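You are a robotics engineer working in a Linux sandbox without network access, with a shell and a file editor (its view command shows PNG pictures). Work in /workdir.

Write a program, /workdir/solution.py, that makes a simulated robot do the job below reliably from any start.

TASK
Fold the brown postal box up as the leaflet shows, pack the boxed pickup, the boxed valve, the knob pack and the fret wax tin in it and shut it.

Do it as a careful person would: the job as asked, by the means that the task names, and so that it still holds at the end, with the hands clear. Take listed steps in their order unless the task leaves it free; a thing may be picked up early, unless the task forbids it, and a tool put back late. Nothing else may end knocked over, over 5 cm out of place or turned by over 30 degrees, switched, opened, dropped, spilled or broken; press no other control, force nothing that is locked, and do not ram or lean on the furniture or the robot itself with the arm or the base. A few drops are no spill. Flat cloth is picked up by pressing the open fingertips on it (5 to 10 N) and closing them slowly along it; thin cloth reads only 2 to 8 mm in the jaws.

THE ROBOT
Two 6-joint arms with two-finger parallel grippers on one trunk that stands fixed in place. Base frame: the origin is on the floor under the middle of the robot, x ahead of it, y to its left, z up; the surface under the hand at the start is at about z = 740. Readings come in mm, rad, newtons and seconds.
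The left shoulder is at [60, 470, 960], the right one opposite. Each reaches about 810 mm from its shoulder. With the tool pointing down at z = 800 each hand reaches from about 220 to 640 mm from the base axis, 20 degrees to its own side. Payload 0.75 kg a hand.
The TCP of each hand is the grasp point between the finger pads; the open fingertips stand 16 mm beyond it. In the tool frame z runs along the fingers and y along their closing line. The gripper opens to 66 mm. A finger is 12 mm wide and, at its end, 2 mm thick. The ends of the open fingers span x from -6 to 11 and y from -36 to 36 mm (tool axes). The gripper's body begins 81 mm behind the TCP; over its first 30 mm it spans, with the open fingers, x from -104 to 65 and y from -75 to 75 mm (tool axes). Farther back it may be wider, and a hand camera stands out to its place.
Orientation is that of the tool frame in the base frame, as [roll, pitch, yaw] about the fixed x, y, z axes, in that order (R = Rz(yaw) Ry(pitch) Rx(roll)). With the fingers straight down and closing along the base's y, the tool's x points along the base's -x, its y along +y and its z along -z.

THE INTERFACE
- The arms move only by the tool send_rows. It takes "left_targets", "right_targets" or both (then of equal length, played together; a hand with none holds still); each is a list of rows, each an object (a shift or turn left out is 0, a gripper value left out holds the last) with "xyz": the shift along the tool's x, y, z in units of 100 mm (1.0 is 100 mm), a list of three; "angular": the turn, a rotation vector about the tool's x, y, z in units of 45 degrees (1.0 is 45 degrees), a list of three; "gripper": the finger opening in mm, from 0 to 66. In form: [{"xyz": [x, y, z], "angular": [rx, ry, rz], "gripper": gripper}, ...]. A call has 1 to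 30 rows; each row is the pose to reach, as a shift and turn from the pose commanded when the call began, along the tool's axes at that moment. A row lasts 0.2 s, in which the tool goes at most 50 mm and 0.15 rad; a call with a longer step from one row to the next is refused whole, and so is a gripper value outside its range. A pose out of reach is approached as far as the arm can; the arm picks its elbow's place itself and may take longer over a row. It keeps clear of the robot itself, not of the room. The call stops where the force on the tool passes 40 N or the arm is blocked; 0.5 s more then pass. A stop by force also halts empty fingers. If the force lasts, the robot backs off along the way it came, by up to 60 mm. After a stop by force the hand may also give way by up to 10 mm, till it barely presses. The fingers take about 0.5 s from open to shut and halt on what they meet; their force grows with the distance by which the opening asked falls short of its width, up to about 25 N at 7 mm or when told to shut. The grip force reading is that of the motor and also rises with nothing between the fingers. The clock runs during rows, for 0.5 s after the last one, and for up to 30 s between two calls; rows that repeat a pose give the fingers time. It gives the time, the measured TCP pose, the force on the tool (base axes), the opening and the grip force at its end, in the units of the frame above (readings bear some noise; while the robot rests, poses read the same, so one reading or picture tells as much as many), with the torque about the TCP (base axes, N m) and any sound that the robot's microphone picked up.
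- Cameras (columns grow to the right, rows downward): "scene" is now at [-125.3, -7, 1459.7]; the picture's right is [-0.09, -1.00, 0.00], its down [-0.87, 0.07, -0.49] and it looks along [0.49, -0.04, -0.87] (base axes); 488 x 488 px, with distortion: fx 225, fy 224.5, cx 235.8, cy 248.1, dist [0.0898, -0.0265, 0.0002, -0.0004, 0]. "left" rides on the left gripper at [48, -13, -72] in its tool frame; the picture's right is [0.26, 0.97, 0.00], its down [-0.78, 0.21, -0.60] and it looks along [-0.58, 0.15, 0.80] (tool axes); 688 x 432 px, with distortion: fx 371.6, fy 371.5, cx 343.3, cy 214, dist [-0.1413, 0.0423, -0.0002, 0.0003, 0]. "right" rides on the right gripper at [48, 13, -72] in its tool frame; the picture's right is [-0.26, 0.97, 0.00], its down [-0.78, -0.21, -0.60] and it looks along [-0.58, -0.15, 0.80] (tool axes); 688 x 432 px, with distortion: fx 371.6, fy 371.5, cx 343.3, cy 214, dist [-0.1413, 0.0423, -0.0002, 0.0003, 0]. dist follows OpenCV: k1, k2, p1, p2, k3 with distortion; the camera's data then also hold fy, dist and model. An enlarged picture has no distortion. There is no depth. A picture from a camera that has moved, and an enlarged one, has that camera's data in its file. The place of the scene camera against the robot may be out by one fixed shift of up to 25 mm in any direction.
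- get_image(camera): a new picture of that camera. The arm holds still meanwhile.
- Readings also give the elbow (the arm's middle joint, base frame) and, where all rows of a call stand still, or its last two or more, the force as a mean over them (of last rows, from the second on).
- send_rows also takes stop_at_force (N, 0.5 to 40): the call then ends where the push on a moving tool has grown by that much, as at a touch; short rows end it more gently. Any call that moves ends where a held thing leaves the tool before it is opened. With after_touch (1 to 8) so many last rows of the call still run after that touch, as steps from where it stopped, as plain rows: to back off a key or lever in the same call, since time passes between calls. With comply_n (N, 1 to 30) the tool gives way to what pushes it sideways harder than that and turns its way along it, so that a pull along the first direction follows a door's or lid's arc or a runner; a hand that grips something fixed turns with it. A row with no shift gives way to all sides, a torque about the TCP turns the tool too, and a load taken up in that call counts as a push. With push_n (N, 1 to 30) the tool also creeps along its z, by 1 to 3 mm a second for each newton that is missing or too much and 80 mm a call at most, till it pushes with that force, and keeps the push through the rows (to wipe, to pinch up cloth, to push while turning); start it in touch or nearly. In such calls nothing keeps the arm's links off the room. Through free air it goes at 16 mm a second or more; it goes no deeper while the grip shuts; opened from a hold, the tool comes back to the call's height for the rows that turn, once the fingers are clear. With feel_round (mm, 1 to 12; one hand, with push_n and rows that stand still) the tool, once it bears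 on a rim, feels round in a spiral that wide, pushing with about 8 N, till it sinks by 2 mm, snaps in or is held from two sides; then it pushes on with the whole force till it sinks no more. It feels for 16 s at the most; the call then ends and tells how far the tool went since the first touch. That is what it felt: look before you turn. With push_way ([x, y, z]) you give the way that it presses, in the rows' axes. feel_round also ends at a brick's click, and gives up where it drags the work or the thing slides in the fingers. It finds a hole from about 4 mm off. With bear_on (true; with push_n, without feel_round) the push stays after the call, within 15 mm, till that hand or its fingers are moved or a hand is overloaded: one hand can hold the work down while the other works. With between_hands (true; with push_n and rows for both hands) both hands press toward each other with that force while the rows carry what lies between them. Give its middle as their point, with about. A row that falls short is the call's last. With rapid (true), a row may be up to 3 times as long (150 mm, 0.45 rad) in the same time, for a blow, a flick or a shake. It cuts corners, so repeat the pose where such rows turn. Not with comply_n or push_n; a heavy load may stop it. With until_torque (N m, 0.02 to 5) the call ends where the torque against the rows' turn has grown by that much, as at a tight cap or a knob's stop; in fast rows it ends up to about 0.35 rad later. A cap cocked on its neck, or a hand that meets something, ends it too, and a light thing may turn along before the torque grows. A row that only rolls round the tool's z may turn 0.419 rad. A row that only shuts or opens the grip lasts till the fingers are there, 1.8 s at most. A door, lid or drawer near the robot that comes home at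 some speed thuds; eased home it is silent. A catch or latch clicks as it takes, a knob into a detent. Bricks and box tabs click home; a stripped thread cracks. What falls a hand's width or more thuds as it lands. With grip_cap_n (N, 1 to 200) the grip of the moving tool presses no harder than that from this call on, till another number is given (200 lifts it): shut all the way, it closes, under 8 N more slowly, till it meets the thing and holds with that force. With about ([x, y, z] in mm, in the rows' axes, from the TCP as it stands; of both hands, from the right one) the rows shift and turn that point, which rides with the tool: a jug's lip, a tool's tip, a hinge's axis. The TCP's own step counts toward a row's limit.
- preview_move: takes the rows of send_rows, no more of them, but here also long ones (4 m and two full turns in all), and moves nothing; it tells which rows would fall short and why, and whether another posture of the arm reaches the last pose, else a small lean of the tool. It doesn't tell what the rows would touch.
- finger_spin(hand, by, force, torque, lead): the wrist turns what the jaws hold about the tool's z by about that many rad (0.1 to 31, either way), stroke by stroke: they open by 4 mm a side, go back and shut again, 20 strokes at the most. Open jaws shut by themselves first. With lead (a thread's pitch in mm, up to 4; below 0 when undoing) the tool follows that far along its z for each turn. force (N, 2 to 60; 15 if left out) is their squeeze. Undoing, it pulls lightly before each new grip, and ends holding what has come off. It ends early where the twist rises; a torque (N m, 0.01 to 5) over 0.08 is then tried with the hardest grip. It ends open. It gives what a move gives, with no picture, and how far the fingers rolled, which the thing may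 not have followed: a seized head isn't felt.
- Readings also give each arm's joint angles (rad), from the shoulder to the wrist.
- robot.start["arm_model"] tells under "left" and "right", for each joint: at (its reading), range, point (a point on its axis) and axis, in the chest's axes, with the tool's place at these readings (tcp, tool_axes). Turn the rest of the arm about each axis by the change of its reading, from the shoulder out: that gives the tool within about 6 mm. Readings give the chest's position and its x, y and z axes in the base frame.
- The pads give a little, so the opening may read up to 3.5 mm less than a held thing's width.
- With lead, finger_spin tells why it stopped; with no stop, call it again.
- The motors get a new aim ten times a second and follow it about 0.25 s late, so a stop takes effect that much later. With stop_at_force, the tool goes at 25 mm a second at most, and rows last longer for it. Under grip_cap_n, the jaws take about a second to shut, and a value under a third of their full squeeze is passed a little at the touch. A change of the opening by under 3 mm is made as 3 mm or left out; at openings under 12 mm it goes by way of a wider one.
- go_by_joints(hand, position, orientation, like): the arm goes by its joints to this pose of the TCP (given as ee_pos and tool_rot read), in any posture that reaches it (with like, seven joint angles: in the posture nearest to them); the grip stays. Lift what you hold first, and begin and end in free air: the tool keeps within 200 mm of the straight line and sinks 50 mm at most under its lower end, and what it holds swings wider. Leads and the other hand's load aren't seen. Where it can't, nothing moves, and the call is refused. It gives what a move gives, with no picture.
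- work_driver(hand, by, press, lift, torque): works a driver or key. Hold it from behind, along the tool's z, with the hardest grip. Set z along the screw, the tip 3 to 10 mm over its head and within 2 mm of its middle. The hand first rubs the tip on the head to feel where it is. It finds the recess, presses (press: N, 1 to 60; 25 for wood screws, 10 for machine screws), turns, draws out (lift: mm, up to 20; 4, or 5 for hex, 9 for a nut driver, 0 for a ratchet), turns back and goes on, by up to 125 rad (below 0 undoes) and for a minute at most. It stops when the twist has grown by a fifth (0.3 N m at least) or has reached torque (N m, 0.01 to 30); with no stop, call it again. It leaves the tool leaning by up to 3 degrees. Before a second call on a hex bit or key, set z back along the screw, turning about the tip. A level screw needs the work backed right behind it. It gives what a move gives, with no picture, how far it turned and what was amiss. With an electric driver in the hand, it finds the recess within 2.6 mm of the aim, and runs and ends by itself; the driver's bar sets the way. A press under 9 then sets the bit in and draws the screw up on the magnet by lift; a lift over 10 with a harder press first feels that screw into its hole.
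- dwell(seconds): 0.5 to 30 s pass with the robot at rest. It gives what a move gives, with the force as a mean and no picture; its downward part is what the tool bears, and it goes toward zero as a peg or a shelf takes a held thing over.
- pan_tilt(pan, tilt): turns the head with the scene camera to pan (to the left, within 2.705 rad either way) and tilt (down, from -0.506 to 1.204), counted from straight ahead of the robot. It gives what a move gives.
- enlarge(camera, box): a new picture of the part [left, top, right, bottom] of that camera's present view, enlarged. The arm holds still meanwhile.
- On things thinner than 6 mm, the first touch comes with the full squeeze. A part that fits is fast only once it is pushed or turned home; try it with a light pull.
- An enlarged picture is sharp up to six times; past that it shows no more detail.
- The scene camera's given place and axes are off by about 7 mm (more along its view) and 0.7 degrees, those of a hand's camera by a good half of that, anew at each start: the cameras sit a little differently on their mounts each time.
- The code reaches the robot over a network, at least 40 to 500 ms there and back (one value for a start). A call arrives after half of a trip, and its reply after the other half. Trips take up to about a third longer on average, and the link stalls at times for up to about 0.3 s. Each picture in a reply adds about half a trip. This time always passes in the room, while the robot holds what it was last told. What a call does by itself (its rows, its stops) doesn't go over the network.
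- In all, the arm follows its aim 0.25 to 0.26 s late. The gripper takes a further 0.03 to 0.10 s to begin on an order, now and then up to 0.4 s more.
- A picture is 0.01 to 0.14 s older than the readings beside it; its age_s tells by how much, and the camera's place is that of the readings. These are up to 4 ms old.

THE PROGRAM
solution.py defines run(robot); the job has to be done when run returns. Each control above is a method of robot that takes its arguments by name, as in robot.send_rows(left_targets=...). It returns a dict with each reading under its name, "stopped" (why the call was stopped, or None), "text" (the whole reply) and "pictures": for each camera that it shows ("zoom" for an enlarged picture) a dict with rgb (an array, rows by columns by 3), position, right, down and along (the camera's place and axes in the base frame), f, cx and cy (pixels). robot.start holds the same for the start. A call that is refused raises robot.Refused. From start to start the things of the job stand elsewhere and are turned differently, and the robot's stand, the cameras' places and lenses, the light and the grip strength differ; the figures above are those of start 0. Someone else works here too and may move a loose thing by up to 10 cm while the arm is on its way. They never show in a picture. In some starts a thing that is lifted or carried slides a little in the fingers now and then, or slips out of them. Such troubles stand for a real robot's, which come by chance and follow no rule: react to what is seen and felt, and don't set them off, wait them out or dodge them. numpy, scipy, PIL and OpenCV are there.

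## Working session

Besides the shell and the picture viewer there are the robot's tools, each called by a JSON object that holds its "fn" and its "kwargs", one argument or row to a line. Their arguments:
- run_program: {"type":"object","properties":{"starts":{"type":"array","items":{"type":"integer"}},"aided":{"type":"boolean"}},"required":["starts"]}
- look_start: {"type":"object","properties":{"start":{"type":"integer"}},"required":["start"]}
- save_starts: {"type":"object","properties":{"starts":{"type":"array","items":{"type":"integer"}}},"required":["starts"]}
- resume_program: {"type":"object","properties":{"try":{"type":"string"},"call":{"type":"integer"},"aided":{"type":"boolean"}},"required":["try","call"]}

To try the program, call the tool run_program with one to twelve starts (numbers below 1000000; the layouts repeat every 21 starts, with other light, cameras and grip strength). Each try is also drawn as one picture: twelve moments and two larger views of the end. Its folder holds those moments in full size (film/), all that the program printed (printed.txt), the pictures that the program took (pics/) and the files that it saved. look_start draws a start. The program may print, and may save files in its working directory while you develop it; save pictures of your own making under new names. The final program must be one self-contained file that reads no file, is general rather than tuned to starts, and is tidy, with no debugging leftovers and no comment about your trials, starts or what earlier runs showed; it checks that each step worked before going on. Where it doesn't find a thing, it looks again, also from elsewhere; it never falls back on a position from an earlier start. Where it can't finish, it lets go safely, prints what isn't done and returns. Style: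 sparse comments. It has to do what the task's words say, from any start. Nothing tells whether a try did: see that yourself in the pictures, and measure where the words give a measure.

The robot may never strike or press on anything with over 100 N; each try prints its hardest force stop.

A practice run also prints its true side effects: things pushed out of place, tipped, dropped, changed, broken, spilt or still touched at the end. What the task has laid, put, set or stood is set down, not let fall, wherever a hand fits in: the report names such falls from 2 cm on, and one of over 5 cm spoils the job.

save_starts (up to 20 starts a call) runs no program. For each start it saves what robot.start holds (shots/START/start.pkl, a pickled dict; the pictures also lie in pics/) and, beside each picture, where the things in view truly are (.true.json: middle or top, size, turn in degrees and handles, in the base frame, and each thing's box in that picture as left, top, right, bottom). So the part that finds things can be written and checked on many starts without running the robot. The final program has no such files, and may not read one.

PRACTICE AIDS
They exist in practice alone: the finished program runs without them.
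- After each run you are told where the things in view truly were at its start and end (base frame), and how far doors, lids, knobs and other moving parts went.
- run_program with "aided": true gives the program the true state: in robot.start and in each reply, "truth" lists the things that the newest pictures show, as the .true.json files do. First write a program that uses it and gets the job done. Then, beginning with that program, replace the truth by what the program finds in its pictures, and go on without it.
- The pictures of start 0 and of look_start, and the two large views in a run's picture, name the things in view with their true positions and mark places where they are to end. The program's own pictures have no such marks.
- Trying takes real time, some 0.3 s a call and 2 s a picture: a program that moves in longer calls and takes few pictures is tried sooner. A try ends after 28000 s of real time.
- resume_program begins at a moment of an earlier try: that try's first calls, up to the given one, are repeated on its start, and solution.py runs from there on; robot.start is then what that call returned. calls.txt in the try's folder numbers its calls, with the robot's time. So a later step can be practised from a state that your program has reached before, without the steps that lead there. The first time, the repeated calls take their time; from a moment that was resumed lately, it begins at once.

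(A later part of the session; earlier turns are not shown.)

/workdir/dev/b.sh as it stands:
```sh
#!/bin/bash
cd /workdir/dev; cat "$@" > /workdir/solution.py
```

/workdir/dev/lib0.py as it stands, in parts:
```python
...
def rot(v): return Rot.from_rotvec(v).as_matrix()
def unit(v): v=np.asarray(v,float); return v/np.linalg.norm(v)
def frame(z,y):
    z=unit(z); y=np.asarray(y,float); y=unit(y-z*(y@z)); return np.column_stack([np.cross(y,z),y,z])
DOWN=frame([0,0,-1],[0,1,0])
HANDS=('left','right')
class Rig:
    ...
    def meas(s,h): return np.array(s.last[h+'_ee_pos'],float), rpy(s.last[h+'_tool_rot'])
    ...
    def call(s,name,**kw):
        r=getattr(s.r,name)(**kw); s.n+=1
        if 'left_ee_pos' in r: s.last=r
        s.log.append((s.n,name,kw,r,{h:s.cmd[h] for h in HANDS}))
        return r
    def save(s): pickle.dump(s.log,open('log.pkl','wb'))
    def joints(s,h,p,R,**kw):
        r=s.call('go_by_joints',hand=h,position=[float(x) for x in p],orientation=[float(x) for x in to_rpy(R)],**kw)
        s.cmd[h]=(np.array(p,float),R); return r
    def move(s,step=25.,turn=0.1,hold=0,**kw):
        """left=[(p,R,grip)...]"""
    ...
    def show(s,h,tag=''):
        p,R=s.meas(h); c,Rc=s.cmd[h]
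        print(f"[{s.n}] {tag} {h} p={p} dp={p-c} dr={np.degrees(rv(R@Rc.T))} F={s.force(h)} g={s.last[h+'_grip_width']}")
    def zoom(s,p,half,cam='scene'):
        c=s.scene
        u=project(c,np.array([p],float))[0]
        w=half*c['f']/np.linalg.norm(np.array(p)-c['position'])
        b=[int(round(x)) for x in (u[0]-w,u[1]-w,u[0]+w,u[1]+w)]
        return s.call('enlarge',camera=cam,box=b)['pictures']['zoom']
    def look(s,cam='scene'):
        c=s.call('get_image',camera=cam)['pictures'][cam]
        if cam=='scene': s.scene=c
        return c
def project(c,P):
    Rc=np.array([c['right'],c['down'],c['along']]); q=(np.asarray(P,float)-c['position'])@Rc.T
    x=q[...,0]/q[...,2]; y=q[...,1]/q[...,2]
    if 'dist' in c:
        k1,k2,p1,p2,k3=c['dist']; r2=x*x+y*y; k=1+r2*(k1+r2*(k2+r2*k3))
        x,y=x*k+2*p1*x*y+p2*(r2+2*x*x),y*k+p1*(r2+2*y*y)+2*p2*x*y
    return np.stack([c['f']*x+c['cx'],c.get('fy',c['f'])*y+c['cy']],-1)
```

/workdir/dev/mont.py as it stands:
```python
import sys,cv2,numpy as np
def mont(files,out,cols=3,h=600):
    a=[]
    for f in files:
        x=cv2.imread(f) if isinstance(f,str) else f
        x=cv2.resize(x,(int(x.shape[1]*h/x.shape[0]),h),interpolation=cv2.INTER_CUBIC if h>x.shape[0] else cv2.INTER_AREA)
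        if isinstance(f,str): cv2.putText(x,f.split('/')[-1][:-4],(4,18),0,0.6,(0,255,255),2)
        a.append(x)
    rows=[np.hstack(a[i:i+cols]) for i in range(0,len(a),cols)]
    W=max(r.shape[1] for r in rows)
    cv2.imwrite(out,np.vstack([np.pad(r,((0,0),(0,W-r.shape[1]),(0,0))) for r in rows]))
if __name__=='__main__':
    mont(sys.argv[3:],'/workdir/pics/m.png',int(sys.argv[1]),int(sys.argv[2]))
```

View /workdir/pics/m.png

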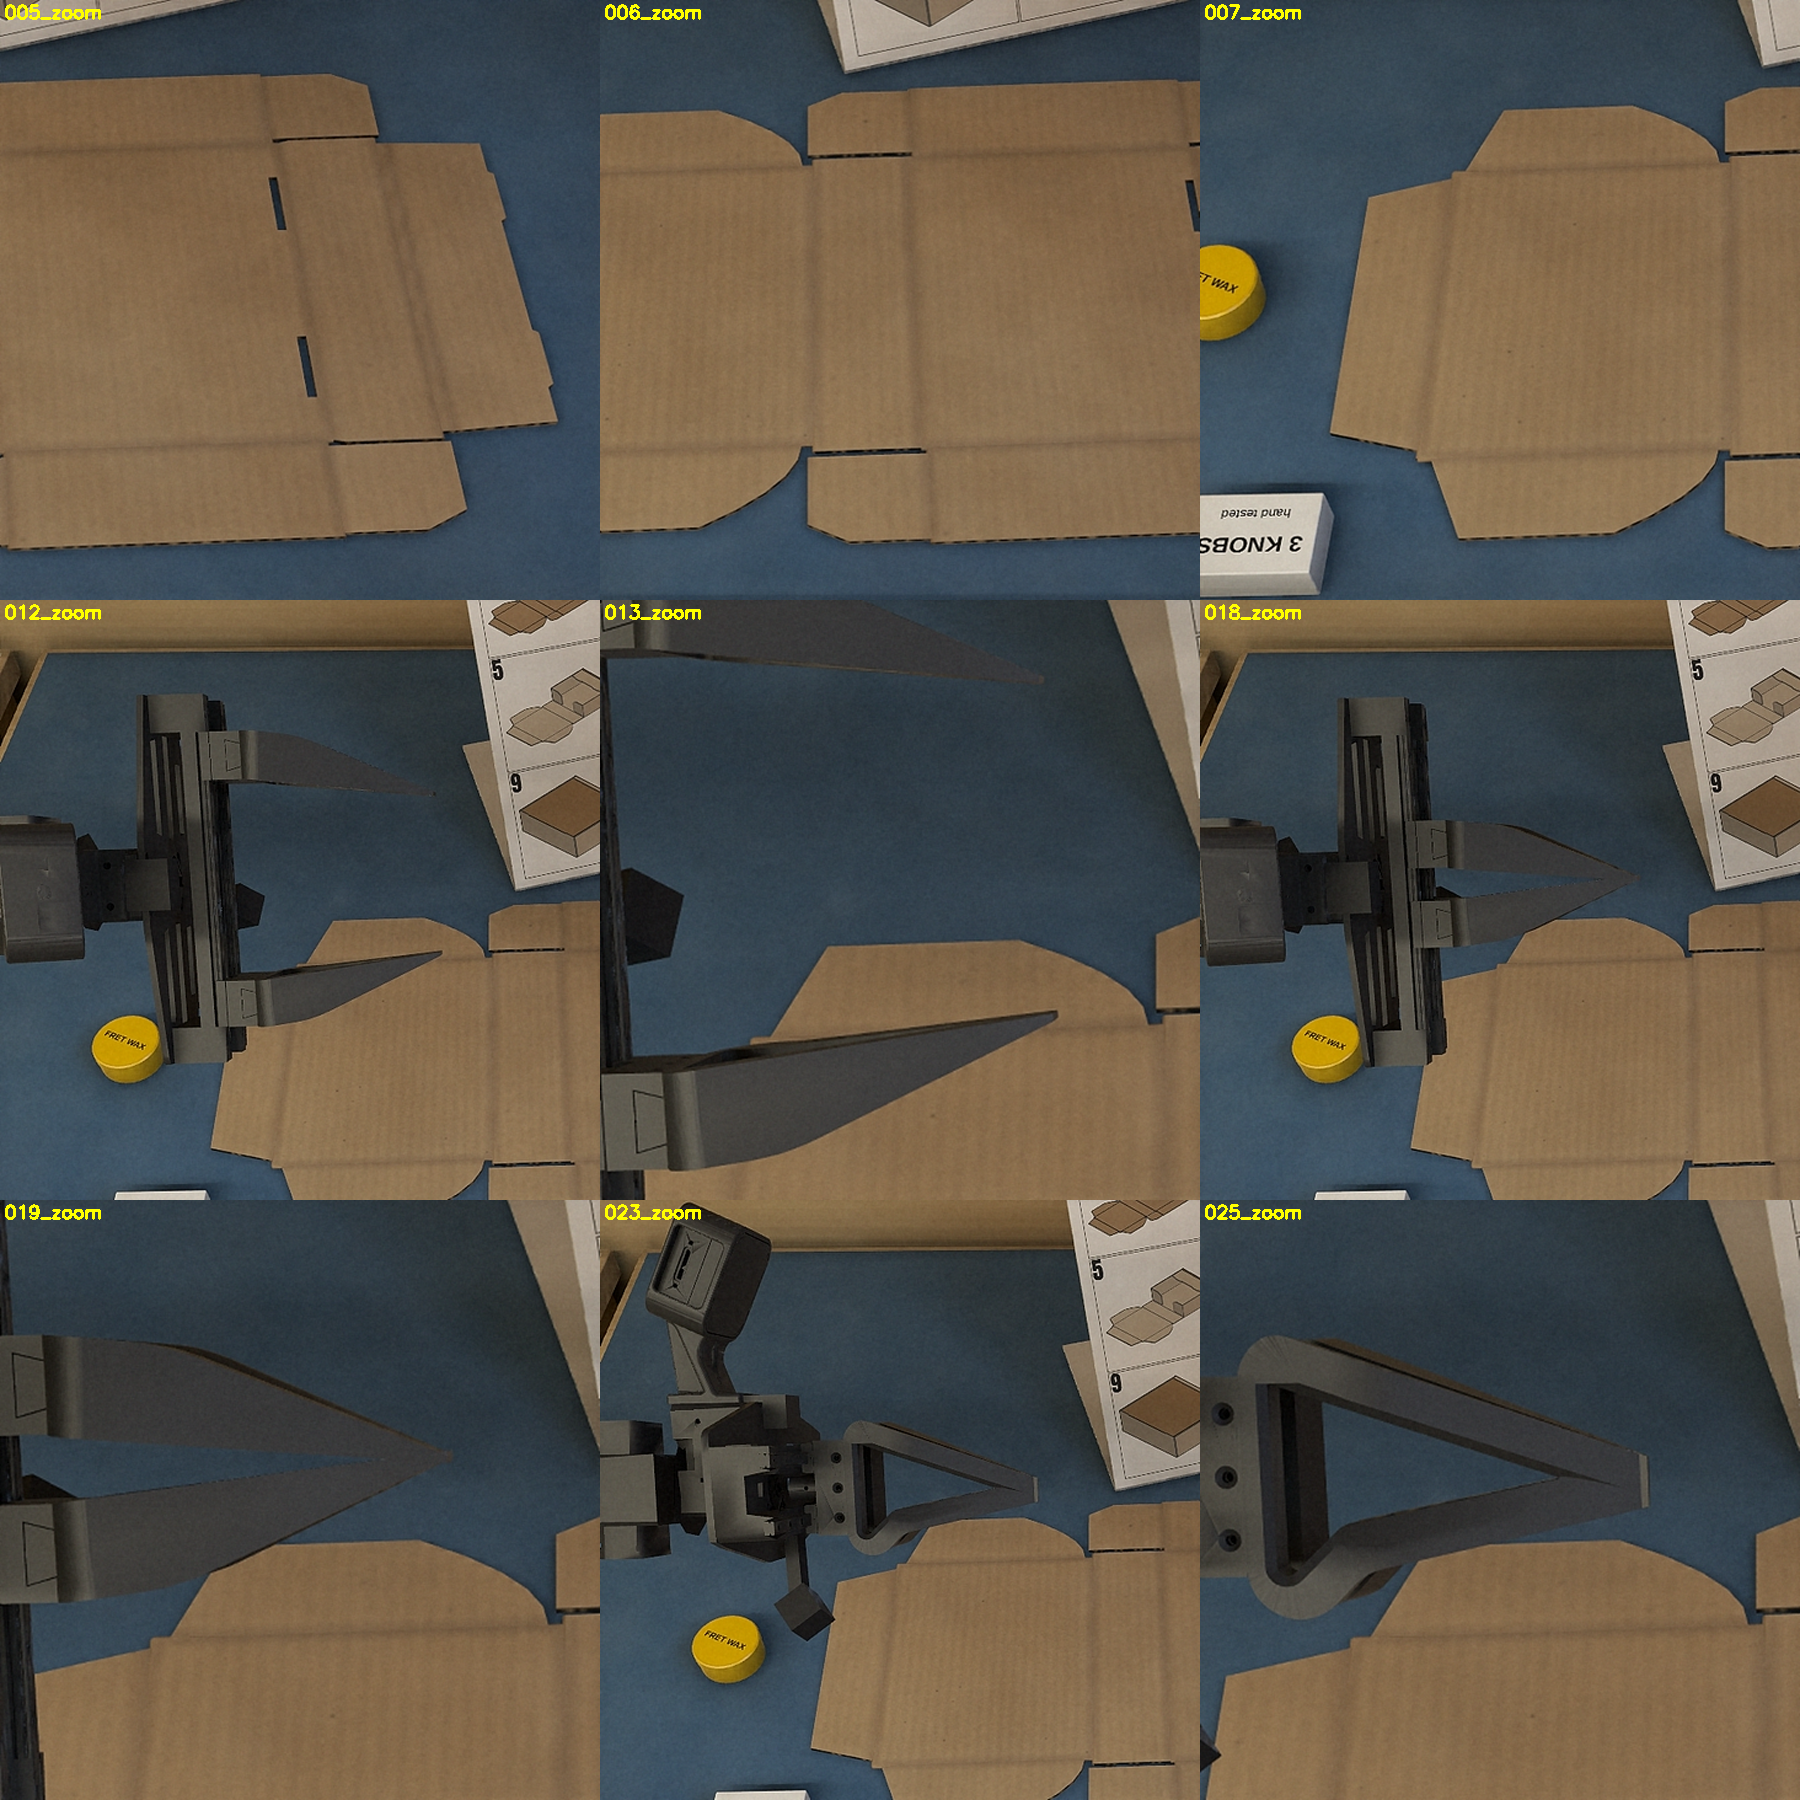

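```bash
cd /workdir/dev; cat > rect.py <<'E'
exec(open('lib0.py').read())
log=pickle.load(open('../runs/003_start0/log.pkl','rb'))
zs=[l[3]['pictures']['zoom'] for l in log if l[1]=='enlarge'][:3]
for l in log[4:5]: print(l[3]['text'],{k:v for k,v in zs[0].items() if k!='rgb'})
yaw=np.radians(2.1); Rz=rot([0,0,yaw]); c=np.array([436,-85,743.])
S=3
Y,X=np.meshgrid(np.arange(-220,360,1/S),np.arange(-170,170,1/S))
P=np.stack([X,Y,0*X],-1)@Rz.T+c
out=np.zeros(X.shape+(3,),np.uint8)
for z in zs:
    u=project(z,P).astype(np.float32)
    im=cv2.remap(z['rgb'],u[...,0],u[...,1],cv2.INTER_CUBIC)
    h,w=z['rgb'].shape[:2]
    ok=(u[...,0]>1)&(u[...,0]<w-2)&(u[...,1]>1)&(u[...,1]<h-2)
    out[ok]=im[ok]
out=out[...,::-1].copy()
for y in range(-200,360,20):
    x=int((y+220)*S); cv2.line(out,(x,0),(x,12),(0,255,255)); cv2.putText(out,str(y),(x-12,26),0,0.4,(0,255,255))
    for xx in range(-160,170,20): cv2.circle(out,(x,int((xx+170)*S)),1,(0,255,255),-1)
for xx in range(-160,170,20): cv2.putText(out,str(xx),(2,int((xx+170)*S)+4),0,0.4,(0,255,255))
cv2.imwrite('../pics/rect.png',out)
E
python3 rect.py
```

```text
6.34 times; it has an f, cx and cy of its own {'position': array([-111. ,    0. , 1473.9]), 'right': array([ 0., -1.,  0.]), 'down': array([-0.8, -0. , -0.6]), 'along': array([ 0.6,  0. , -0.8]), 'f': 1426.0, 'cx': -17.7, 'cy': 203.6, 'age_s': 0.089}
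```

View /workdir/pics/rect.png

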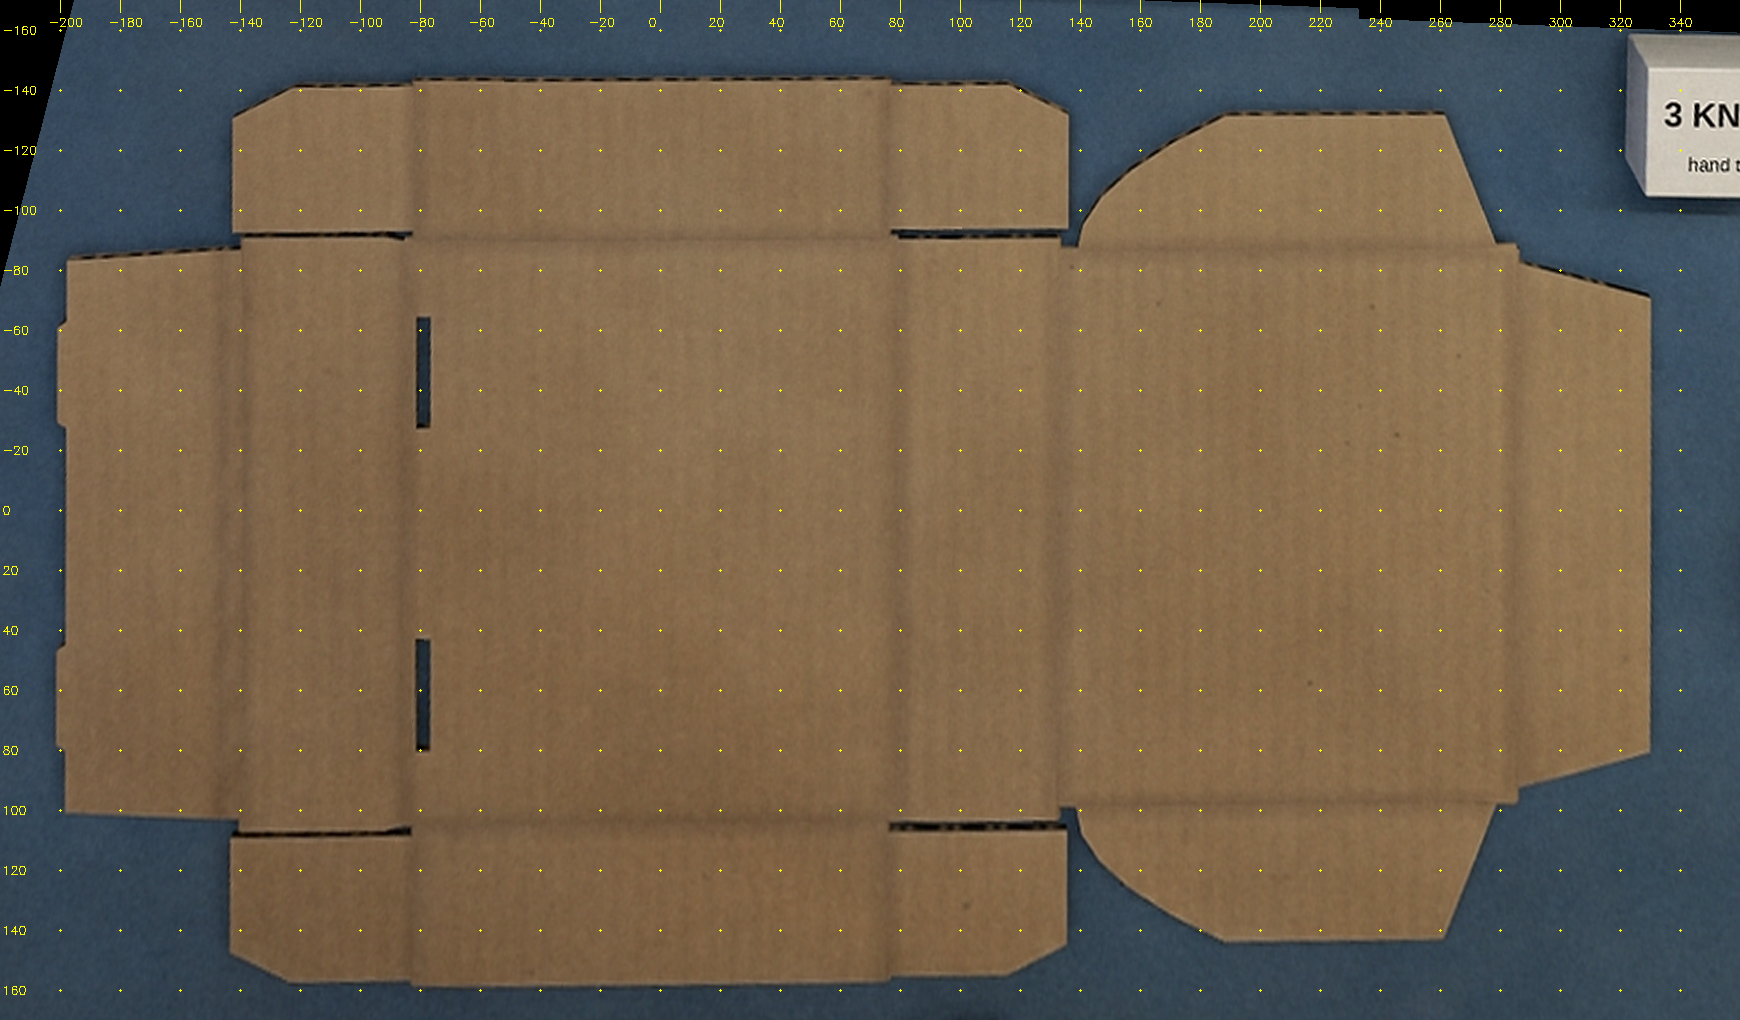

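```bash
cd /workdir/dev; cat >> lib0.py <<'E'
SHORT={'left side':'Ls','right side':'Rs','left front ear':'Lfe','right front ear':'Rfe','left back ear':'Lbe','right back ear':'Rbe','front wall':'fw','wall top':'wt','inner wall':'iw','back wall':'bw','lid':'lid','left lid wing':'Lw','right lid wing':'Rw','lid flap':'fl'}
def truth(r):
    return {t['name'].replace('brown postal box ',''):t for t in r.get('truth',[])}
def tstr(r):
    t=truth(r); b=t.get('brown postal box')
    return (f"box={b['centre']},{b['yaw']},{b['tilt']} " if b else '')+' '.join(f"{v}={t[k]['now']:.0f}" for k,v in SHORT.items() if k in t and abs(t[k]['now'])>0.5)
class Box:
    def __init__(s,c,yaw): s.c=np.array([c[0],c[1],740.]); s.R=rot([0,0,yaw])
    def p(s,x,y,z): return s.c+s.R@np.array([x,y,z],float)
    def d(s,x,y,z): return s.R@np.array([x,y,z],float)
def tcp_for(tip,R,off): return np.asarray(tip)-R@np.asarray(off,float)
E
cat > e2.py <<'E'
def run(robot):
    g=Rig(robot); t=truth(robot.start)['brown postal box']; B=Box(t['centre'],np.radians(t['yaw']))
    g.call('pan_tilt',pan=0,tilt=0.9)
    RL=frame(B.d(0,-0.35,-1),B.d(-1,0,0))
    g.joints('left',B.p(20,60,120),RL); g.show('left')
    g.move(left=(B.p(20,40,45),RL,0),hold=2); g.show('left')
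    for z in (35,30,25,20,15,10,5,0):
        g.move(left=(B.p(20,40,z),RL,0),hold=2); g.show('left',z)
    a=np.radians(20)
    RR=frame(B.d(np.sin(a),0,-np.cos(a)),B.d(-1,0,0)); off=[2,33,16]
    g.joints('right',tcp_for(B.p(-165,-20,100),RR,off),RR); g.show('right')
    g.look()
    for z in (30,20,15,10,5,0):
        g.move(right=(tcp_for(B.p(-165,-20,z),RR,off),RR,66),hold=2); g.show('right',z); p,R=g.meas('right'); print('   tip',B.R.T@(p+R@off-B.c))
    g.zoom(B.p(-100,0,0),150); g.look('right')
    for x,z in ((-155,0),(-145,0),(-138,0),(-135,5),(-135,10),(-135,15),(-133,20),(-128,28),(-120,35),(-110,40),(-100,42)):
        r=g.move(right=(tcp_for(B.p(x,-20,z),RR,off),RR,66),step=5,hold=1); g.show('right',(x,z)); p,R=g.meas('right'); print('   tip',B.R.T@(p+R@off-B.c),tstr(r))
    g.zoom(B.p(-100,0,0),150); g.look('right')
    r=g.move(right=(tcp_for(B.p(-140,-20,80),RR,off),RR,66),step=10,hold=1); print(tstr(r))
    r=g.call('dwell',seconds=5); print(tstr(r))
    g.zoom(B.p(-100,0,0),150)
    g.save()
E
./b.sh lib0.py e2.py
```

```text
(no output)
```

{"fn": "run_program", "kwargs": {
  "starts": [0],
  "aided": true
}}

```text
start 0: the program ran to its end; ended at 54 s after 37 calls; force stops 0; side effects: spares box is still touched; picture: runs/004_start0/film.png
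truly, at the start (base frame, mm): brown postal box middle [436.0, -85.0, 741.0], turned 2.0 degrees; boxed pickup middle [492.0, -532.0, 752.0], turned 61.0 degrees; brown postal box inside top [436.0, -83.0, 743.0], turned 2.0 degrees; boxed valve middle [292.0, -380.0, 753.0], turned 47.0 degrees; knob pack middle [282.0, 264.0, 751.0], turned 91.0 degrees; fret wax tin middle [428.0, 317.0, 750.0], turned -113.0 degrees; brown postal box left lid wing middle [316.0, 125.0, 741.0], turned to 0.0 degrees (shut 90.0, open 0.0); brown postal box left back ear middle [309.0, 18.0, 741.0], turned to 0.0 degrees (shut 90.0, open 0.0); brown postal box lid middle [428.0, 126.0, 741.0], turned to 0.0 degrees (shut 90.0, open 0.0); brown postal box back wall middle [432.0, 23.0, 741.0], turned to -0.0 degrees (shut 90.0, open 0.0); brown postal box inner wall middle [443.0, -252.0, 741.0], turned to -0.0 degrees (shut 90.0, open 0.0); brown postal box wall top middle [442.0, -223.0, 741.0], turned to -0.0 degrees (shut 90.0, open 0.0); brown postal box lid flap middle [424.0, 225.0, 741.0], turned to 0.0 degrees (shut 90.0, open 0.0); brown postal box left side middle [313.0, -90.0, 741.0], turned to 0.0 degrees (shut 90.0, open 0.0); brown postal box front wall middle [440.0, -193.0, 741.0], turned to -0.0 degrees (shut 90.0, open 0.0); brown postal box right lid wing middle [540.0, 134.0, 741.0], turned to 0.0 degrees (shut 90.0, open 0.0)
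truly, at the end (base frame, mm): brown postal box middle [453.0, -89.0, 741.0], turned 8.0 degrees; boxed pickup middle [492.0, -532.0, 752.0], turned 61.0 degrees; brown postal box inside top [453.0, -87.0, 743.0], turned 8.0 degrees; boxed valve middle [292.0, -380.0, 753.0], turned 47.0 degrees; knob pack middle [282.0, 264.0, 751.0], turned 91.0 degrees; fret wax tin middle [428.0, 317.0, 750.0], turned -113.0 degrees; brown postal box back wall middle [438.0, 19.0, 741.0], turned to 0.0 degrees (shut 90.0, open 0.0); brown postal box left side middle [331.0, -105.0, 741.0], turned to 0.0 degrees (shut 90.0, open 0.0); brown postal box right side middle [575.0, -72.0, 742.0], turned to 0.1 degrees (shut 90.0, open 0.0); brown postal box right back ear middle [560.0, 34.0, 742.0], turned to 0.1 degrees (shut 90.0, open 0.0); brown postal box left front ear middle [345.0, -212.0, 742.0], turned to 0.0 degrees (shut 90.0, open 0.0); brown postal box left back ear middle [317.0, 2.0, 742.0], turned to 0.1 degrees (shut 90.0, open 0.0); brown postal box front wall middle [467.0, -196.0, 742.0], turned to 0.2 degrees (shut 90.0, open 0.0); brown postal box lid middle [425.0, 121.0, 742.0], turned to -0.0 degrees (shut 90.0, open 0.0); brown postal box wall top middle [471.0, -226.0, 742.0], turned to 0.0 degrees (shut 90.0, open 0.0); brown postal box right front ear middle [589.0, -179.0, 742.0], turned to -0.0 degrees (shut 90.0, open 0.0)
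truly, parts that move: brown postal box left lid wing turns from 90 (shut) to 0 (open) degrees: 0 at the start, 0 to 0 on the way, 0 at the end; brown postal box left back ear turns from 90 (shut) to 0 (open) degrees: 0 at the start, 0 to 0.1 on the way, 0.1 at the end; brown postal box lid turns from 90 (shut) to 0 (open) degrees: 0 at the start, -0.1 to 0 on the way, -0 at the end; brown postal box back wall turns from 90 (shut) to 0 (open) degrees: -0 at the start, -0 to 0.1 on the way, 0 at the end; brown postal box inner wall turns from 90 (shut) to 0 (open) degrees: -0 at the start, -0 to -0 on the way, 0 at the end; brown postal box wall top turns from 90 (shut) to 0 (open) degrees: -0 at the start, -0 to -0 on the way, 0 at the end; brown postal box lid flap turns from 90 (shut) to 0 (open) degrees: 0 at the start, 0 to 0 on the way, 0 at the end; brown postal box left side turns from 90 (shut) to 0 (open) degrees: 0 at the start, 0 to 8.2 on the way, 0 at the end
.  -0.7  2.5] g=65.9
   tip [-165.6  -21.7   13.1]
[17] 10 right p=[ 296.7 -109.8  774.4] dp=[-0.6 -1.9 -1.9] dr=[-0.5  0.4 -0. ] F=[-1.1  0.1  2.6] g=65.9
   tip [-165.8  -22.2    8.3]
[18] 5 right p=[ 296.5 -109.4  769.9] dp=[-0.8 -1.5 -1.4] dr=[-0.3  0.3 -0.1] F=[0.4 0.7 3.9] g=65.9
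   tip [-166.   -21.6    3.7]
[19] 0 right p=[ 296.5 -109.6  766.9] dp=[-0.8 -1.7  0.6] dr=[-0.5  0.3  0.2] F=[-3.1 -2.2 11.6] g=65.9
   tip [-165.9  -22.1    0.7]
[22] (-155, 0) right p=[ 298.2 -108.4  766.8] dp=[-9.  -0.9  0.5] dr=[-0.7  0.5  1.1] F=[-12.6 -10.4  15.6] g=65.9
   tip [-164.2  -21.4    0.7] box=[439.0, -90.0, 741.0],2.0,0 
[23] (-145, 0) right p=[ 305.8 -106.1  766.9] dp=[-11.4   1.1   0.6] dr=[-0.5  0.6  1.2] F=[-7.5 -5.3  6.2] g=65.9
   tip [-156.6  -19.3    0.9] box=[439.0, -90.0, 741.0],2.0,0 
[24] (-138, 0) right p=[ 311.4 -104.8  766.9] dp=[-12.8   2.1   0.6] dr=[-0.4  0.7  1. ] F=[-16.5 -10.3  16.2] g=65.9
   tip [-151.   -18.     0.9] box=[442.0, -90.0, 741.0],2.0,0 
[25] (-135, 5) right p=[ 313.3 -105.2  766.7] dp=[-13.9   1.6  -4.6] dr=[-0.6  1.   0.8] F=[-13.3  -6.4   7.5] g=65.9
   tip [-149.3  -18.5    0.8] box=[444.0, -89.0, 741.0],3.0,0 
[26] (-135, 10) right p=[ 315.8 -108.2  767.4] dp=[-11.4  -1.4  -8.9] dr=[-1.   1.1  0.5] F=[-7.6 -3.9  0. ] g=65.9
   tip [-147.   -21.7    1.6] box=[446.0, -90.0, 741.0],4.0,0 
[27] (-135, 15) right p=[ 316.9 -110.   767.5] dp=[-10.3  -3.2 -13.8] dr=[-1.4  1.2  0.4] F=[-5.4 -1.6 -1.6] g=65.9
   tip [-146.   -23.6    1.8] box=[446.0, -90.0, 741.0],4.0,0 
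[28] (-133, 20) right p=[ 317.7 -111.3  768.2] dp=[-11.5  -4.6 -18.1] dr=[-1.8  1.5  0.4] F=[-6.  -0.9 -3.1] g=65.9
   tip [-145.4  -25.1    2.7] box=[447.0, -90.0, 741.0],5.0,0 Ls=2
[29] (-128, 28) right p=[ 320.5 -114.   770.2] dp=[-13.7  -7.4 -24.1] dr=[-2.8  2.1  0.6] F=[-6.   0.6 -5.8] g=65.9
   tip [-142.9  -28.4    5. ] box=[448.0, -90.0, 741.0],6.0,0 Ls=4
[30] (-120, 35) right p=[ 325.8 -115.8  773.8] dp=[-16.4  -9.5 -27.5] dr=[-3.4  2.6  0.6] F=[-9.5 -3.7 -6.9] g=65.9
   tip [-137.9  -30.7    8.9] box=[452.0, -89.0, 741.0],7.0,0 Ls=8
[31] (-110, 40) right p=[ 345.6 -113.9  784.6] dp=[ -6.6  -8.  -21.7] dr=[-2.4  1.6  0.2] F=[-1.7 -0.8 -5.4] g=65.9
   tip [-117.6  -28.9   19.1] box=[453.0, -89.0, 741.0],8.0,0 
[32] (-100, 42) right p=[ 356.  -111.8  791.1] dp=[ -6.2  -6.2 -17.2] dr=[-1.8  1.3  0.2] F=[-1.1 -2.  -2.3] g=65.9
   tip [-107.   -26.9   25.5] box=[453.0, -89.0, 741.0],8.0,0 
box=[453.0, -89.0, 741.0],8.0,0 
box=[453.0, -89.0, 741.0],8.0,0
```

```bash
cd /workdir/runs/004_start0; head -22 printed.txt; python3 /workdir/dev/mont.py 3 450 $(ls pics/*zoom.png) $(ls pics/*right.png | tail -2)
```

```text
[2]  left p=[449.5 -21.4 850.8] dp=[-4.4  2.9 -9.2] dr=[ 1.3  0.6 -0.6] F=[-8.9 10.   0.4] g=65.9
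[3]  left p=[452.6 -39.  774.7] dp=[ -2.    5.3 -10.3] dr=[ 1.3  0.7 -0. ] F=[-8.8 12.1  2.2] g=0.0
[4] 35 left p=[453.6 -40.1 767.1] dp=[-1.   4.2 -7.9] dr=[1.1 0.4 0.3] F=[-6.1  6.4  2.3] g=0.0
[5] 30 left p=[453.4 -39.8 762.2] dp=[-1.2  4.5 -7.8] dr=[1.2 0.4 0.4] F=[-4.8  5.8  1.6] g=0.0
[6] 25 left p=[453.3 -39.7 757.3] dp=[-1.3  4.6 -7.7] dr=[1.2 0.4 0.4] F=[-6.1  7.3  4. ] g=0.0
[7] 20 left p=[454.3 -40.9 757.2] dp=[-0.3  3.4 -2.8] dr=[0.9 0.2 0.3] F=[-3.8  7.7  7.1] g=0.0
[8] 15 left p=[455.5 -42.8 757. ] dp=[0.9 1.5 2. ] dr=[ 0.3 -0.2  0.2] F=[ 2.1 -2.1 10.2] g=0.0
[9] 10 left p=[455.8 -43.6 757. ] dp=[1.2 0.7 7. ] dr=[-0.1 -0.4  0.3] F=[ 5.6 -4.1 15. ] g=0.0
[10] 5 left p=[456.3 -44.6 756.9] dp=[ 1.7 -0.3 11.9] dr=[-0.5 -0.6  0.4] F=[ 5.  -4.1 17.2] g=0.0
[11] 0 left p=[456.4 -44.7 756.9] dp=[ 1.8 -0.4 16.9] dr=[-0.6 -0.6  0.4] F=[ 4.5 -1.6 15.4] g=0.0
[12]  right p=[ 298.2 -109.6  865.5] dp=[ 0.9 -1.7 -0.8] dr=[-0.2  0.5 -0.9] F=[-0.6  0.8  2.9] g=65.9
[14] 30 right p=[ 296.8 -109.3  795.7] dp=[-0.5 -1.4 -0.6] dr=[-0.3  0.3 -0.2] F=[0.8 0.3 3.5] g=65.9
   tip [-165.7  -21.5   29.5]
[15] 20 right p=[ 296.9 -109.2  785.3] dp=[-0.4 -1.3 -1. ] dr=[-0.3  0.3 -0.1] F=[0.5 1.6 3.2] g=65.9
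   tip [-165.5  -21.4   19.1]
[16] 15 right p=[ 296.8 -109.4  779.3] dp=[-0.5 -1.5 -2. ] dr=[-0.4  0.3 -0. ] F=[-1.  -0.7  2.5] g=65.9
   tip [-165.6  -21.7   13.1]
[17] 10 right p=[ 296.7 -109.8  774.4] dp=[-0.6 -1.9 -1.9] dr=[-0.5  0.4 -0. ] F=[-1.1  0.1  2.6] g=65.9
   tip [-165.8  -22.2    8.3]
[18] 5 right p=[ 296.5 -109.4  769.9] dp=[-0.8 -1.5 -1.4] dr=[-0.3  0.3 -0.1] F=[0.4 0.7 3.9] g=65.9
   tip [-166.   -21.6    3.7]
[19] 0 right p=[ 296.5 -109.6  766.9] dp=[-0.8 -1.7  0.6] dr=[-0.5  0.3  0.2] F=[-3.1 -2.2 11.6] g=65.9
```

View /workdir/pics/m.png

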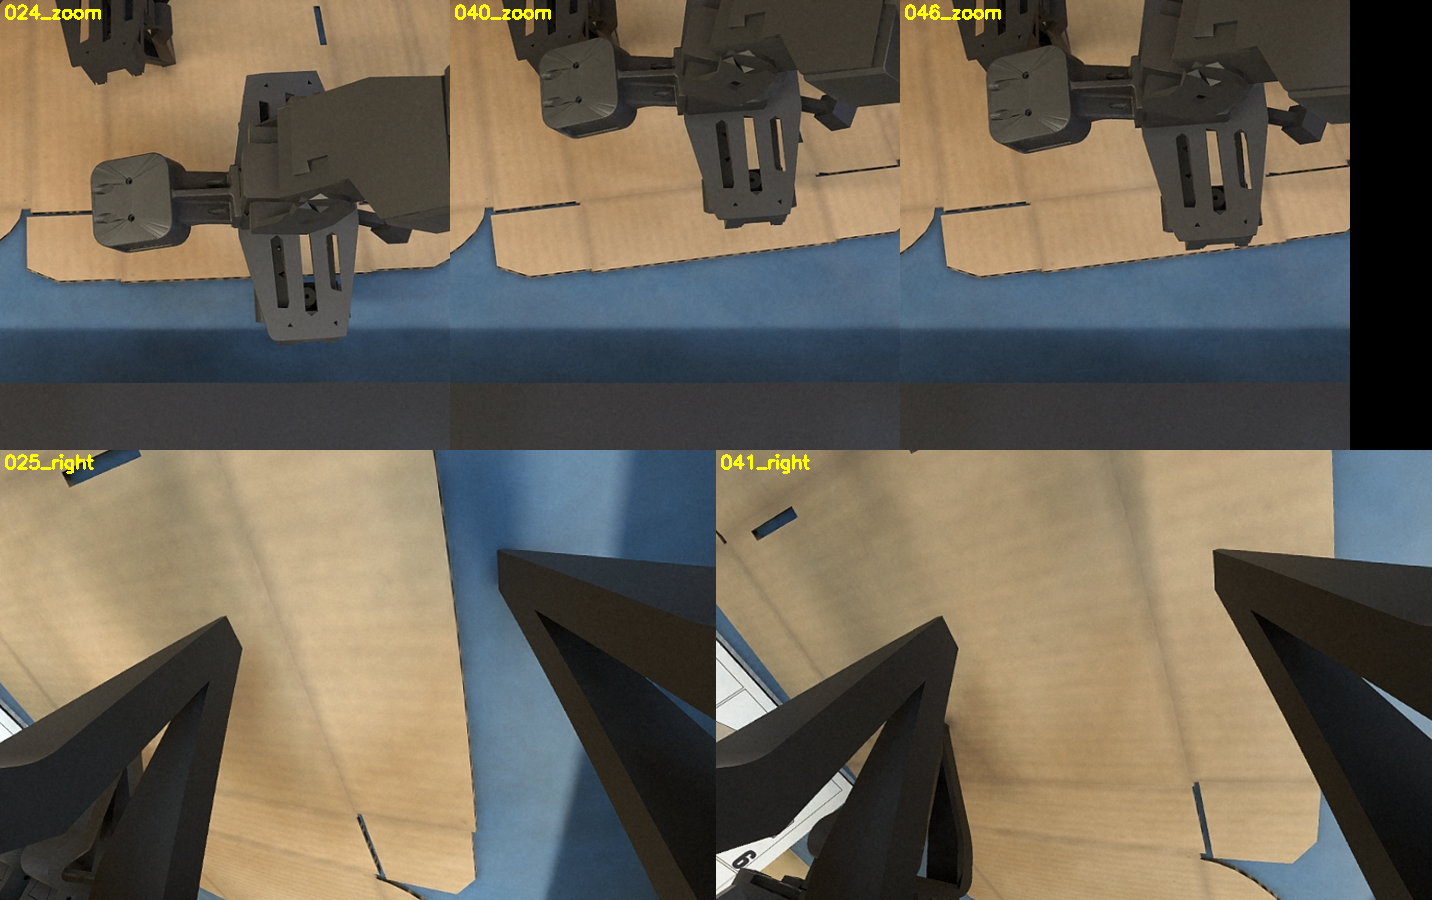

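```bash
cd /workdir/dev; cat > kin.py <<'E'
class Chain:
    USED=[0,1,3,4,5,6]
    def __init__(s,model,chest):
        u=s.USED
        s.at=np.array(model['at'])[u]; s.lim=np.array(model['range'])[u]
        s.pt=np.array(model['point'])[u]+chest; s.ax=np.array([unit(model['axis'][i]) for i in u])
        s.p0=np.array(model['tcp'])+chest
        U,_,V=np.linalg.svd(np.array(model['tool_axes']).T); s.R0=U@V
    def fk(s,q,full=False):
        R=np.eye(3); t=np.zeros(3); pts=[]; axs=[]
        for a,o,d in zip(s.ax,s.pt,q-s.at):
            pts.append(R@o+t); axs.append(R@a)
            Q=cv2.Rodrigues(a*d)[0]; t=t+R@(o-Q@o); R=R@Q
        p=R@s.p0+t
        if not full: return p,R@s.R0
        pts=np.array(pts); axs=np.array(axs)
        return p,R@s.R0,np.vstack([np.cross(axs,p-pts).T,axs.T]),pts
    def ik(s,p,R,q,n=40):
        q=np.array(q,float); W=np.array([1,1,1,200,200,200.])
        for _ in range(n):
            a,A,J,_=s.fk(q,True); e=np.r_[p-a,cv2.Rodrigues(R@A.T)[0].ravel()]*W
            if e@e<1e-4: break
            J=J*W[:,None]; d=np.linalg.solve(J.T@J+np.eye(6)*(1+0.02*min(e@e,1e4)),J.T@e)
            q=np.clip(q+d*min(1,0.5/np.abs(d).max()),s.lim[:,0],s.lim[:,1])
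        return q,np.sqrt(e@e)
def qof(r,h): return np.array(r[h+'_joint angles'])[Chain.USED]
E
cat > e3.py <<'E'
def run(robot):
    g=Rig(robot); rng=np.random.default_rng(1)
    ch={h:Chain(robot.start['arm_model'][h],np.array([0,0,960.])) for h in HANDS}
    pickle.dump({k:v for k,v in robot.start.items() if k!='pictures'},open('start.pkl','wb'))
    for h,sg in (('left',1),('right',-1)): g.joints(h,[380,sg*250,950],DOWN)
    for k in range(14):
        w={}
        for h,sg in (('left',1),('right',-1)):
            p=np.array([rng.uniform(280,480),sg*rng.uniform(170,330),rng.uniform(860,960)])
            R=rot([sg*rng.uniform(-.7,0.1),rng.uniform(-.5,.5),0])@rot([0,0,rng.uniform(-.8,.8)])@DOWN
            w[h]=(p,R)
        g.move(**w,hold=1)
        for j in range(8):
            ww={}
            for h in HANDS:
                sc=rng.choice([3,8,20])
                ww[h]=(w[h][0]+rng.normal(size=3)*sc*[1,1,0.6],rot(rng.normal(size=3)*sc/400)@w[h][1])
            g.move(**ww,step=10,hold=int(rng.choice([0,2])))
            if j==7: g.call('dwell',seconds=3)
    g.save()
E
./b.sh lib0.py kin.py e3.py
```

```text
(no output)
```

{"fn": "run_program", "kwargs": {
  "starts": [0,1]
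}}

```text
start 0: the program ran to its end; ended at 296 s after 142 calls; force stops 0; side effects: none; picture: runs/005_start0/film.png
truly, at the start (base frame, mm): brown postal box middle [436.0, -85.0, 741.0], turned 2.0 degrees; boxed pickup middle [492.0, -532.0, 752.0], turned 61.0 degrees; brown postal box inside top [436.0, -83.0, 743.0], turned 2.0 degrees; boxed valve middle [292.0, -380.0, 753.0], turned 47.0 degrees; knob pack middle [282.0, 264.0, 751.0], turned 91.0 degrees; fret wax tin middle [428.0, 317.0, 750.0], turned -113.0 degrees; brown postal box left lid wing middle [316.0, 125.0, 741.0], turned to 0.0 degrees (shut 90.0, open 0.0); brown postal box left back ear middle [309.0, 18.0, 741.0], turned to 0.0 degrees (shut 90.0, open 0.0); brown postal box lid middle [428.0, 126.0, 741.0], turned to 0.0 degrees (shut 90.0, open 0.0); brown postal box back wall middle [432.0, 23.0, 741.0], turned to -0.0 degrees (shut 90.0, open 0.0); brown postal box inner wall middle [443.0, -252.0, 741.0], turned to -0.0 degrees (shut 90.0, open 0.0); brown postal box wall top middle [442.0, -223.0, 741.0], turned to -0.0 degrees (shut 90.0, open 0.0); brown postal box lid flap middle [424.0, 225.0, 741.0], turned to 0.0 degrees (shut 90.0, open 0.0); brown postal box left side middle [313.0, -90.0, 741.0], turned to 0.0 degrees (shut 90.0, open 0.0); brown postal box front wall middle [440.0, -193.0, 741.0], turned to -0.0 degrees (shut 90.0, open 0.0); brown postal box right lid wing middle [540.0, 134.0, 741.0], turned to 0.0 degrees (shut 90.0, open 0.0)
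truly, at the end (base frame, mm): brown postal box middle [436.0, -85.0, 741.0], turned 2.0 degrees; boxed pickup middle [492.0, -532.0, 752.0], turned 61.0 degrees; brown postal box inside top [436.0, -83.0, 743.0], turned 2.0 degrees; boxed valve middle [292.0, -380.0, 753.0], turned 47.0 degrees; knob pack middle [282.0, 264.0, 751.0], turned 91.0 degrees; fret wax tin middle [428.0, 317.0, 750.0], turned -113.0 degrees; brown postal box lid flap middle [424.0, 225.0, 741.0], turned to 0.0 degrees (shut 90.0, open 0.0); brown postal box left front ear middle [317.0, -197.0, 741.0], turned to -0.0 degrees (shut 90.0, open 0.0); brown postal box inner wall middle [443.0, -252.0, 741.0], turned to -0.0 degrees (shut 90.0, open 0.0); brown postal box lid middle [428.0, 126.0, 741.0], turned to 0.0 degrees (shut 90.0, open 0.0); brown postal box wall top middle [442.0, -223.0, 741.0], turned to -0.0 degrees (shut 90.0, open 0.0); brown postal box front wall middle [440.0, -193.0, 741.0], turned to -0.0 degrees (shut 90.0, open 0.0); brown postal box left lid wing middle [316.0, 125.0, 741.0], turned to 0.0 degrees (shut 90.0, open 0.0); brown postal box right lid wing middle [540.0, 134.0, 741.0], turned to 0.0 degrees (shut 90.0, open 0.0); brown postal box back wall middle [432.0, 23.0, 741.0], turned to -0.0 degrees (shut 90.0, open 0.0); brown postal box left side middle [313.0, -90.0, 741.0], turned to 0.0 degrees (shut 90.0, open 0.0)
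truly, parts that move: brown postal box left lid wing turns from 90 (shut) to 0 (open) degrees: 0 at the start, 0 to 0 on the way, 0 at the end; brown postal box left back ear turns from 90 (shut) to 0 (open) degrees: 0 at the start, 0 to 0 on the way, 0 at the end; brown postal box lid turns from 90 (shut) to 0 (open) degrees: 0 at the start, 0 to 0 on the way, 0 at the end; brown postal box back wall turns from 90 (shut) to 0 (open) degrees: -0 at the start, -0 to -0 on the way, -0 at the end; brown postal box inner wall turns from 90 (shut) to 0 (open) degrees: -0 at the start, -0 to -0 on the way, -0 at the end; brown postal box wall top turns from 90 (shut) to 0 (open) degrees: -0 at the start, -0 to -0 on the way, -0 at the end; brown postal box lid flap turns from 90 (shut) to 0 (open) degrees: 0 at the start, 0 to 0 on the way, 0 at the end; brown postal box left side turns from 90 (shut) to 0 (open) degrees: 0 at the start, 0 to 0 on the way, 0 at the end

start 1: the program ran to its end; ended at 294 s after 142 calls; force stops 0; side effects: none; picture: runs/005_start1/film.png
truly, at the start (base frame, mm): brown postal box middle [459.0, -112.0, 741.0], turned 1.0 degrees; boxed pickup middle [280.0, -342.0, 752.0], turned 104.0 degrees; brown postal box inside top [459.0, -110.0, 743.0], turned 1.0 degrees; boxed valve middle [332.0, -440.0, 753.0], turned 163.0 degrees; knob pack middle [362.0, 341.0, 751.0], turned -65.0 degrees; fret wax tin middle [546.0, 321.0, 750.0], turned -108.0 degrees; brown postal box left lid wing middle [342.0, 100.0, 741.0], turned to 0.0 degrees (shut 90.0, open 0.0); brown postal box inner wall middle [463.0, -279.0, 741.0], turned to -0.0 degrees (shut 90.0, open 0.0); brown postal box wall top middle [462.0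, -250.0, 741.0], turned to -0.0 degrees (shut 90.0, open 0.0); brown postal box front wall middle [462.0, -220.0, 741.0], turned to -0.0 degrees (shut 90.0, open 0.0); brown postal box left back ear middle [334.0, -7.0, 741.0], turned to 0.0 degrees (shut 90.0, open 0.0); brown postal box lid middle [455.0, 100.0, 741.0], turned to 0.0 degrees (shut 90.0, open 0.0); brown postal box left front ear middle [339.0, -222.0, 741.0], turned to -0.0 degrees (shut 90.0, open 0.0); brown postal box lid flap middle [453.0, 198.0, 741.0], turned to 0.0 degrees (shut 90.0, open 0.0); brown postal box right front ear middle [585.0, -217.0, 741.0], turned to -0.0 degrees (shut 90.0, open 0.0); brown postal box back wall middle [457.0, -3.0, 741.0], turned to -0.0 degrees (shut 90.0, open 0.0)
truly, at the end (base frame, mm): brown postal box middle [459.0, -112.0, 741.0], turned 1.0 degrees; boxed pickup middle [280.0, -342.0, 752.0], turned 104.0 degrees; brown postal box inside top [459.0, -110.0, 743.0], turned 1.0 degrees; boxed valve middle [332.0, -440.0, 753.0], turned 163.0 degrees; knob pack middle [362.0, 341.0, 751.0], turned -65.0 degrees; fret wax tin middle [546.0, 321.0, 750.0], turned -108.0 degrees; brown postal box left front ear middle [339.0, -222.0, 741.0], turned to -0.0 degrees (shut 90.0, open 0.0); brown postal box lid flap middle [453.0, 198.0, 741.0], turned to 0.0 degrees (shut 90.0, open 0.0); brown postal box inner wall middle [463.0, -279.0, 741.0], turned to -0.0 degrees (shut 90.0, open 0.0); brown postal box wall top middle [462.0, -250.0, 741.0], turned to -0.0 degrees (shut 90.0, open 0.0); brown postal box lid middle [455.0, 100.0, 741.0], turned to 0.0 degrees (shut 90.0, open 0.0); brown postal box left lid wing middle [342.0, 100.0, 741.0],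 turned to 0.0 degrees (shut 90.0, open 0.0); brown postal box front wall middle [462.0, -220.0, 741.0], turned to -0.0 degrees (shut 90.0, open 0.0); brown postal box left side middle [336.0, -114.0, 741.0], turned to 0.0 degrees (shut 90.0, open 0.0); brown postal box right lid wing middle [567.0, 105.0, 741.0], turned to 0.0 degrees (shut 90.0, open 0.0); brown postal box back wall middle [457.0, -3.0, 741.0], turned to -0.0 degrees (shut 90.0, open 0.0)
truly, parts that move: brown postal box left lid wing turns from 90 (shut) to 0 (open) degrees: 0 at the start, 0 to 0 on the way, 0 at the end; brown postal box inner wall turns from 90 (shut) to 0 (open) degrees: -0 at the start, -0 to -0 on the way, -0 at the end; brown postal box wall top turns from 90 (shut) to 0 (open) degrees: -0 at the start, -0 to -0 on the way, -0 at the end; brown postal box front wall turns from 90 (shut) to 0 (open) degrees: -0 at the start, -0 to -0 on the way, -0 at the end; brown postal box left back ear turns from 90 (shut) to 0 (open) degrees: 0 at the start, 0 to 0 on the way, 0 at the end; brown postal box lid turns from 90 (shut) to 0 (open) degrees: 0 at the start, 0 to 0 on the way, 0 at the end; brown postal box left front ear turns from 90 (shut) to 0 (open) degrees: -0 at the start, -0 to -0 on the way, -0 at the end; brown postal box lid flap turns from 90 (shut) to 0 (open) degrees: 0 at the start, 0 to 0 on the way, 0 at the end
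```

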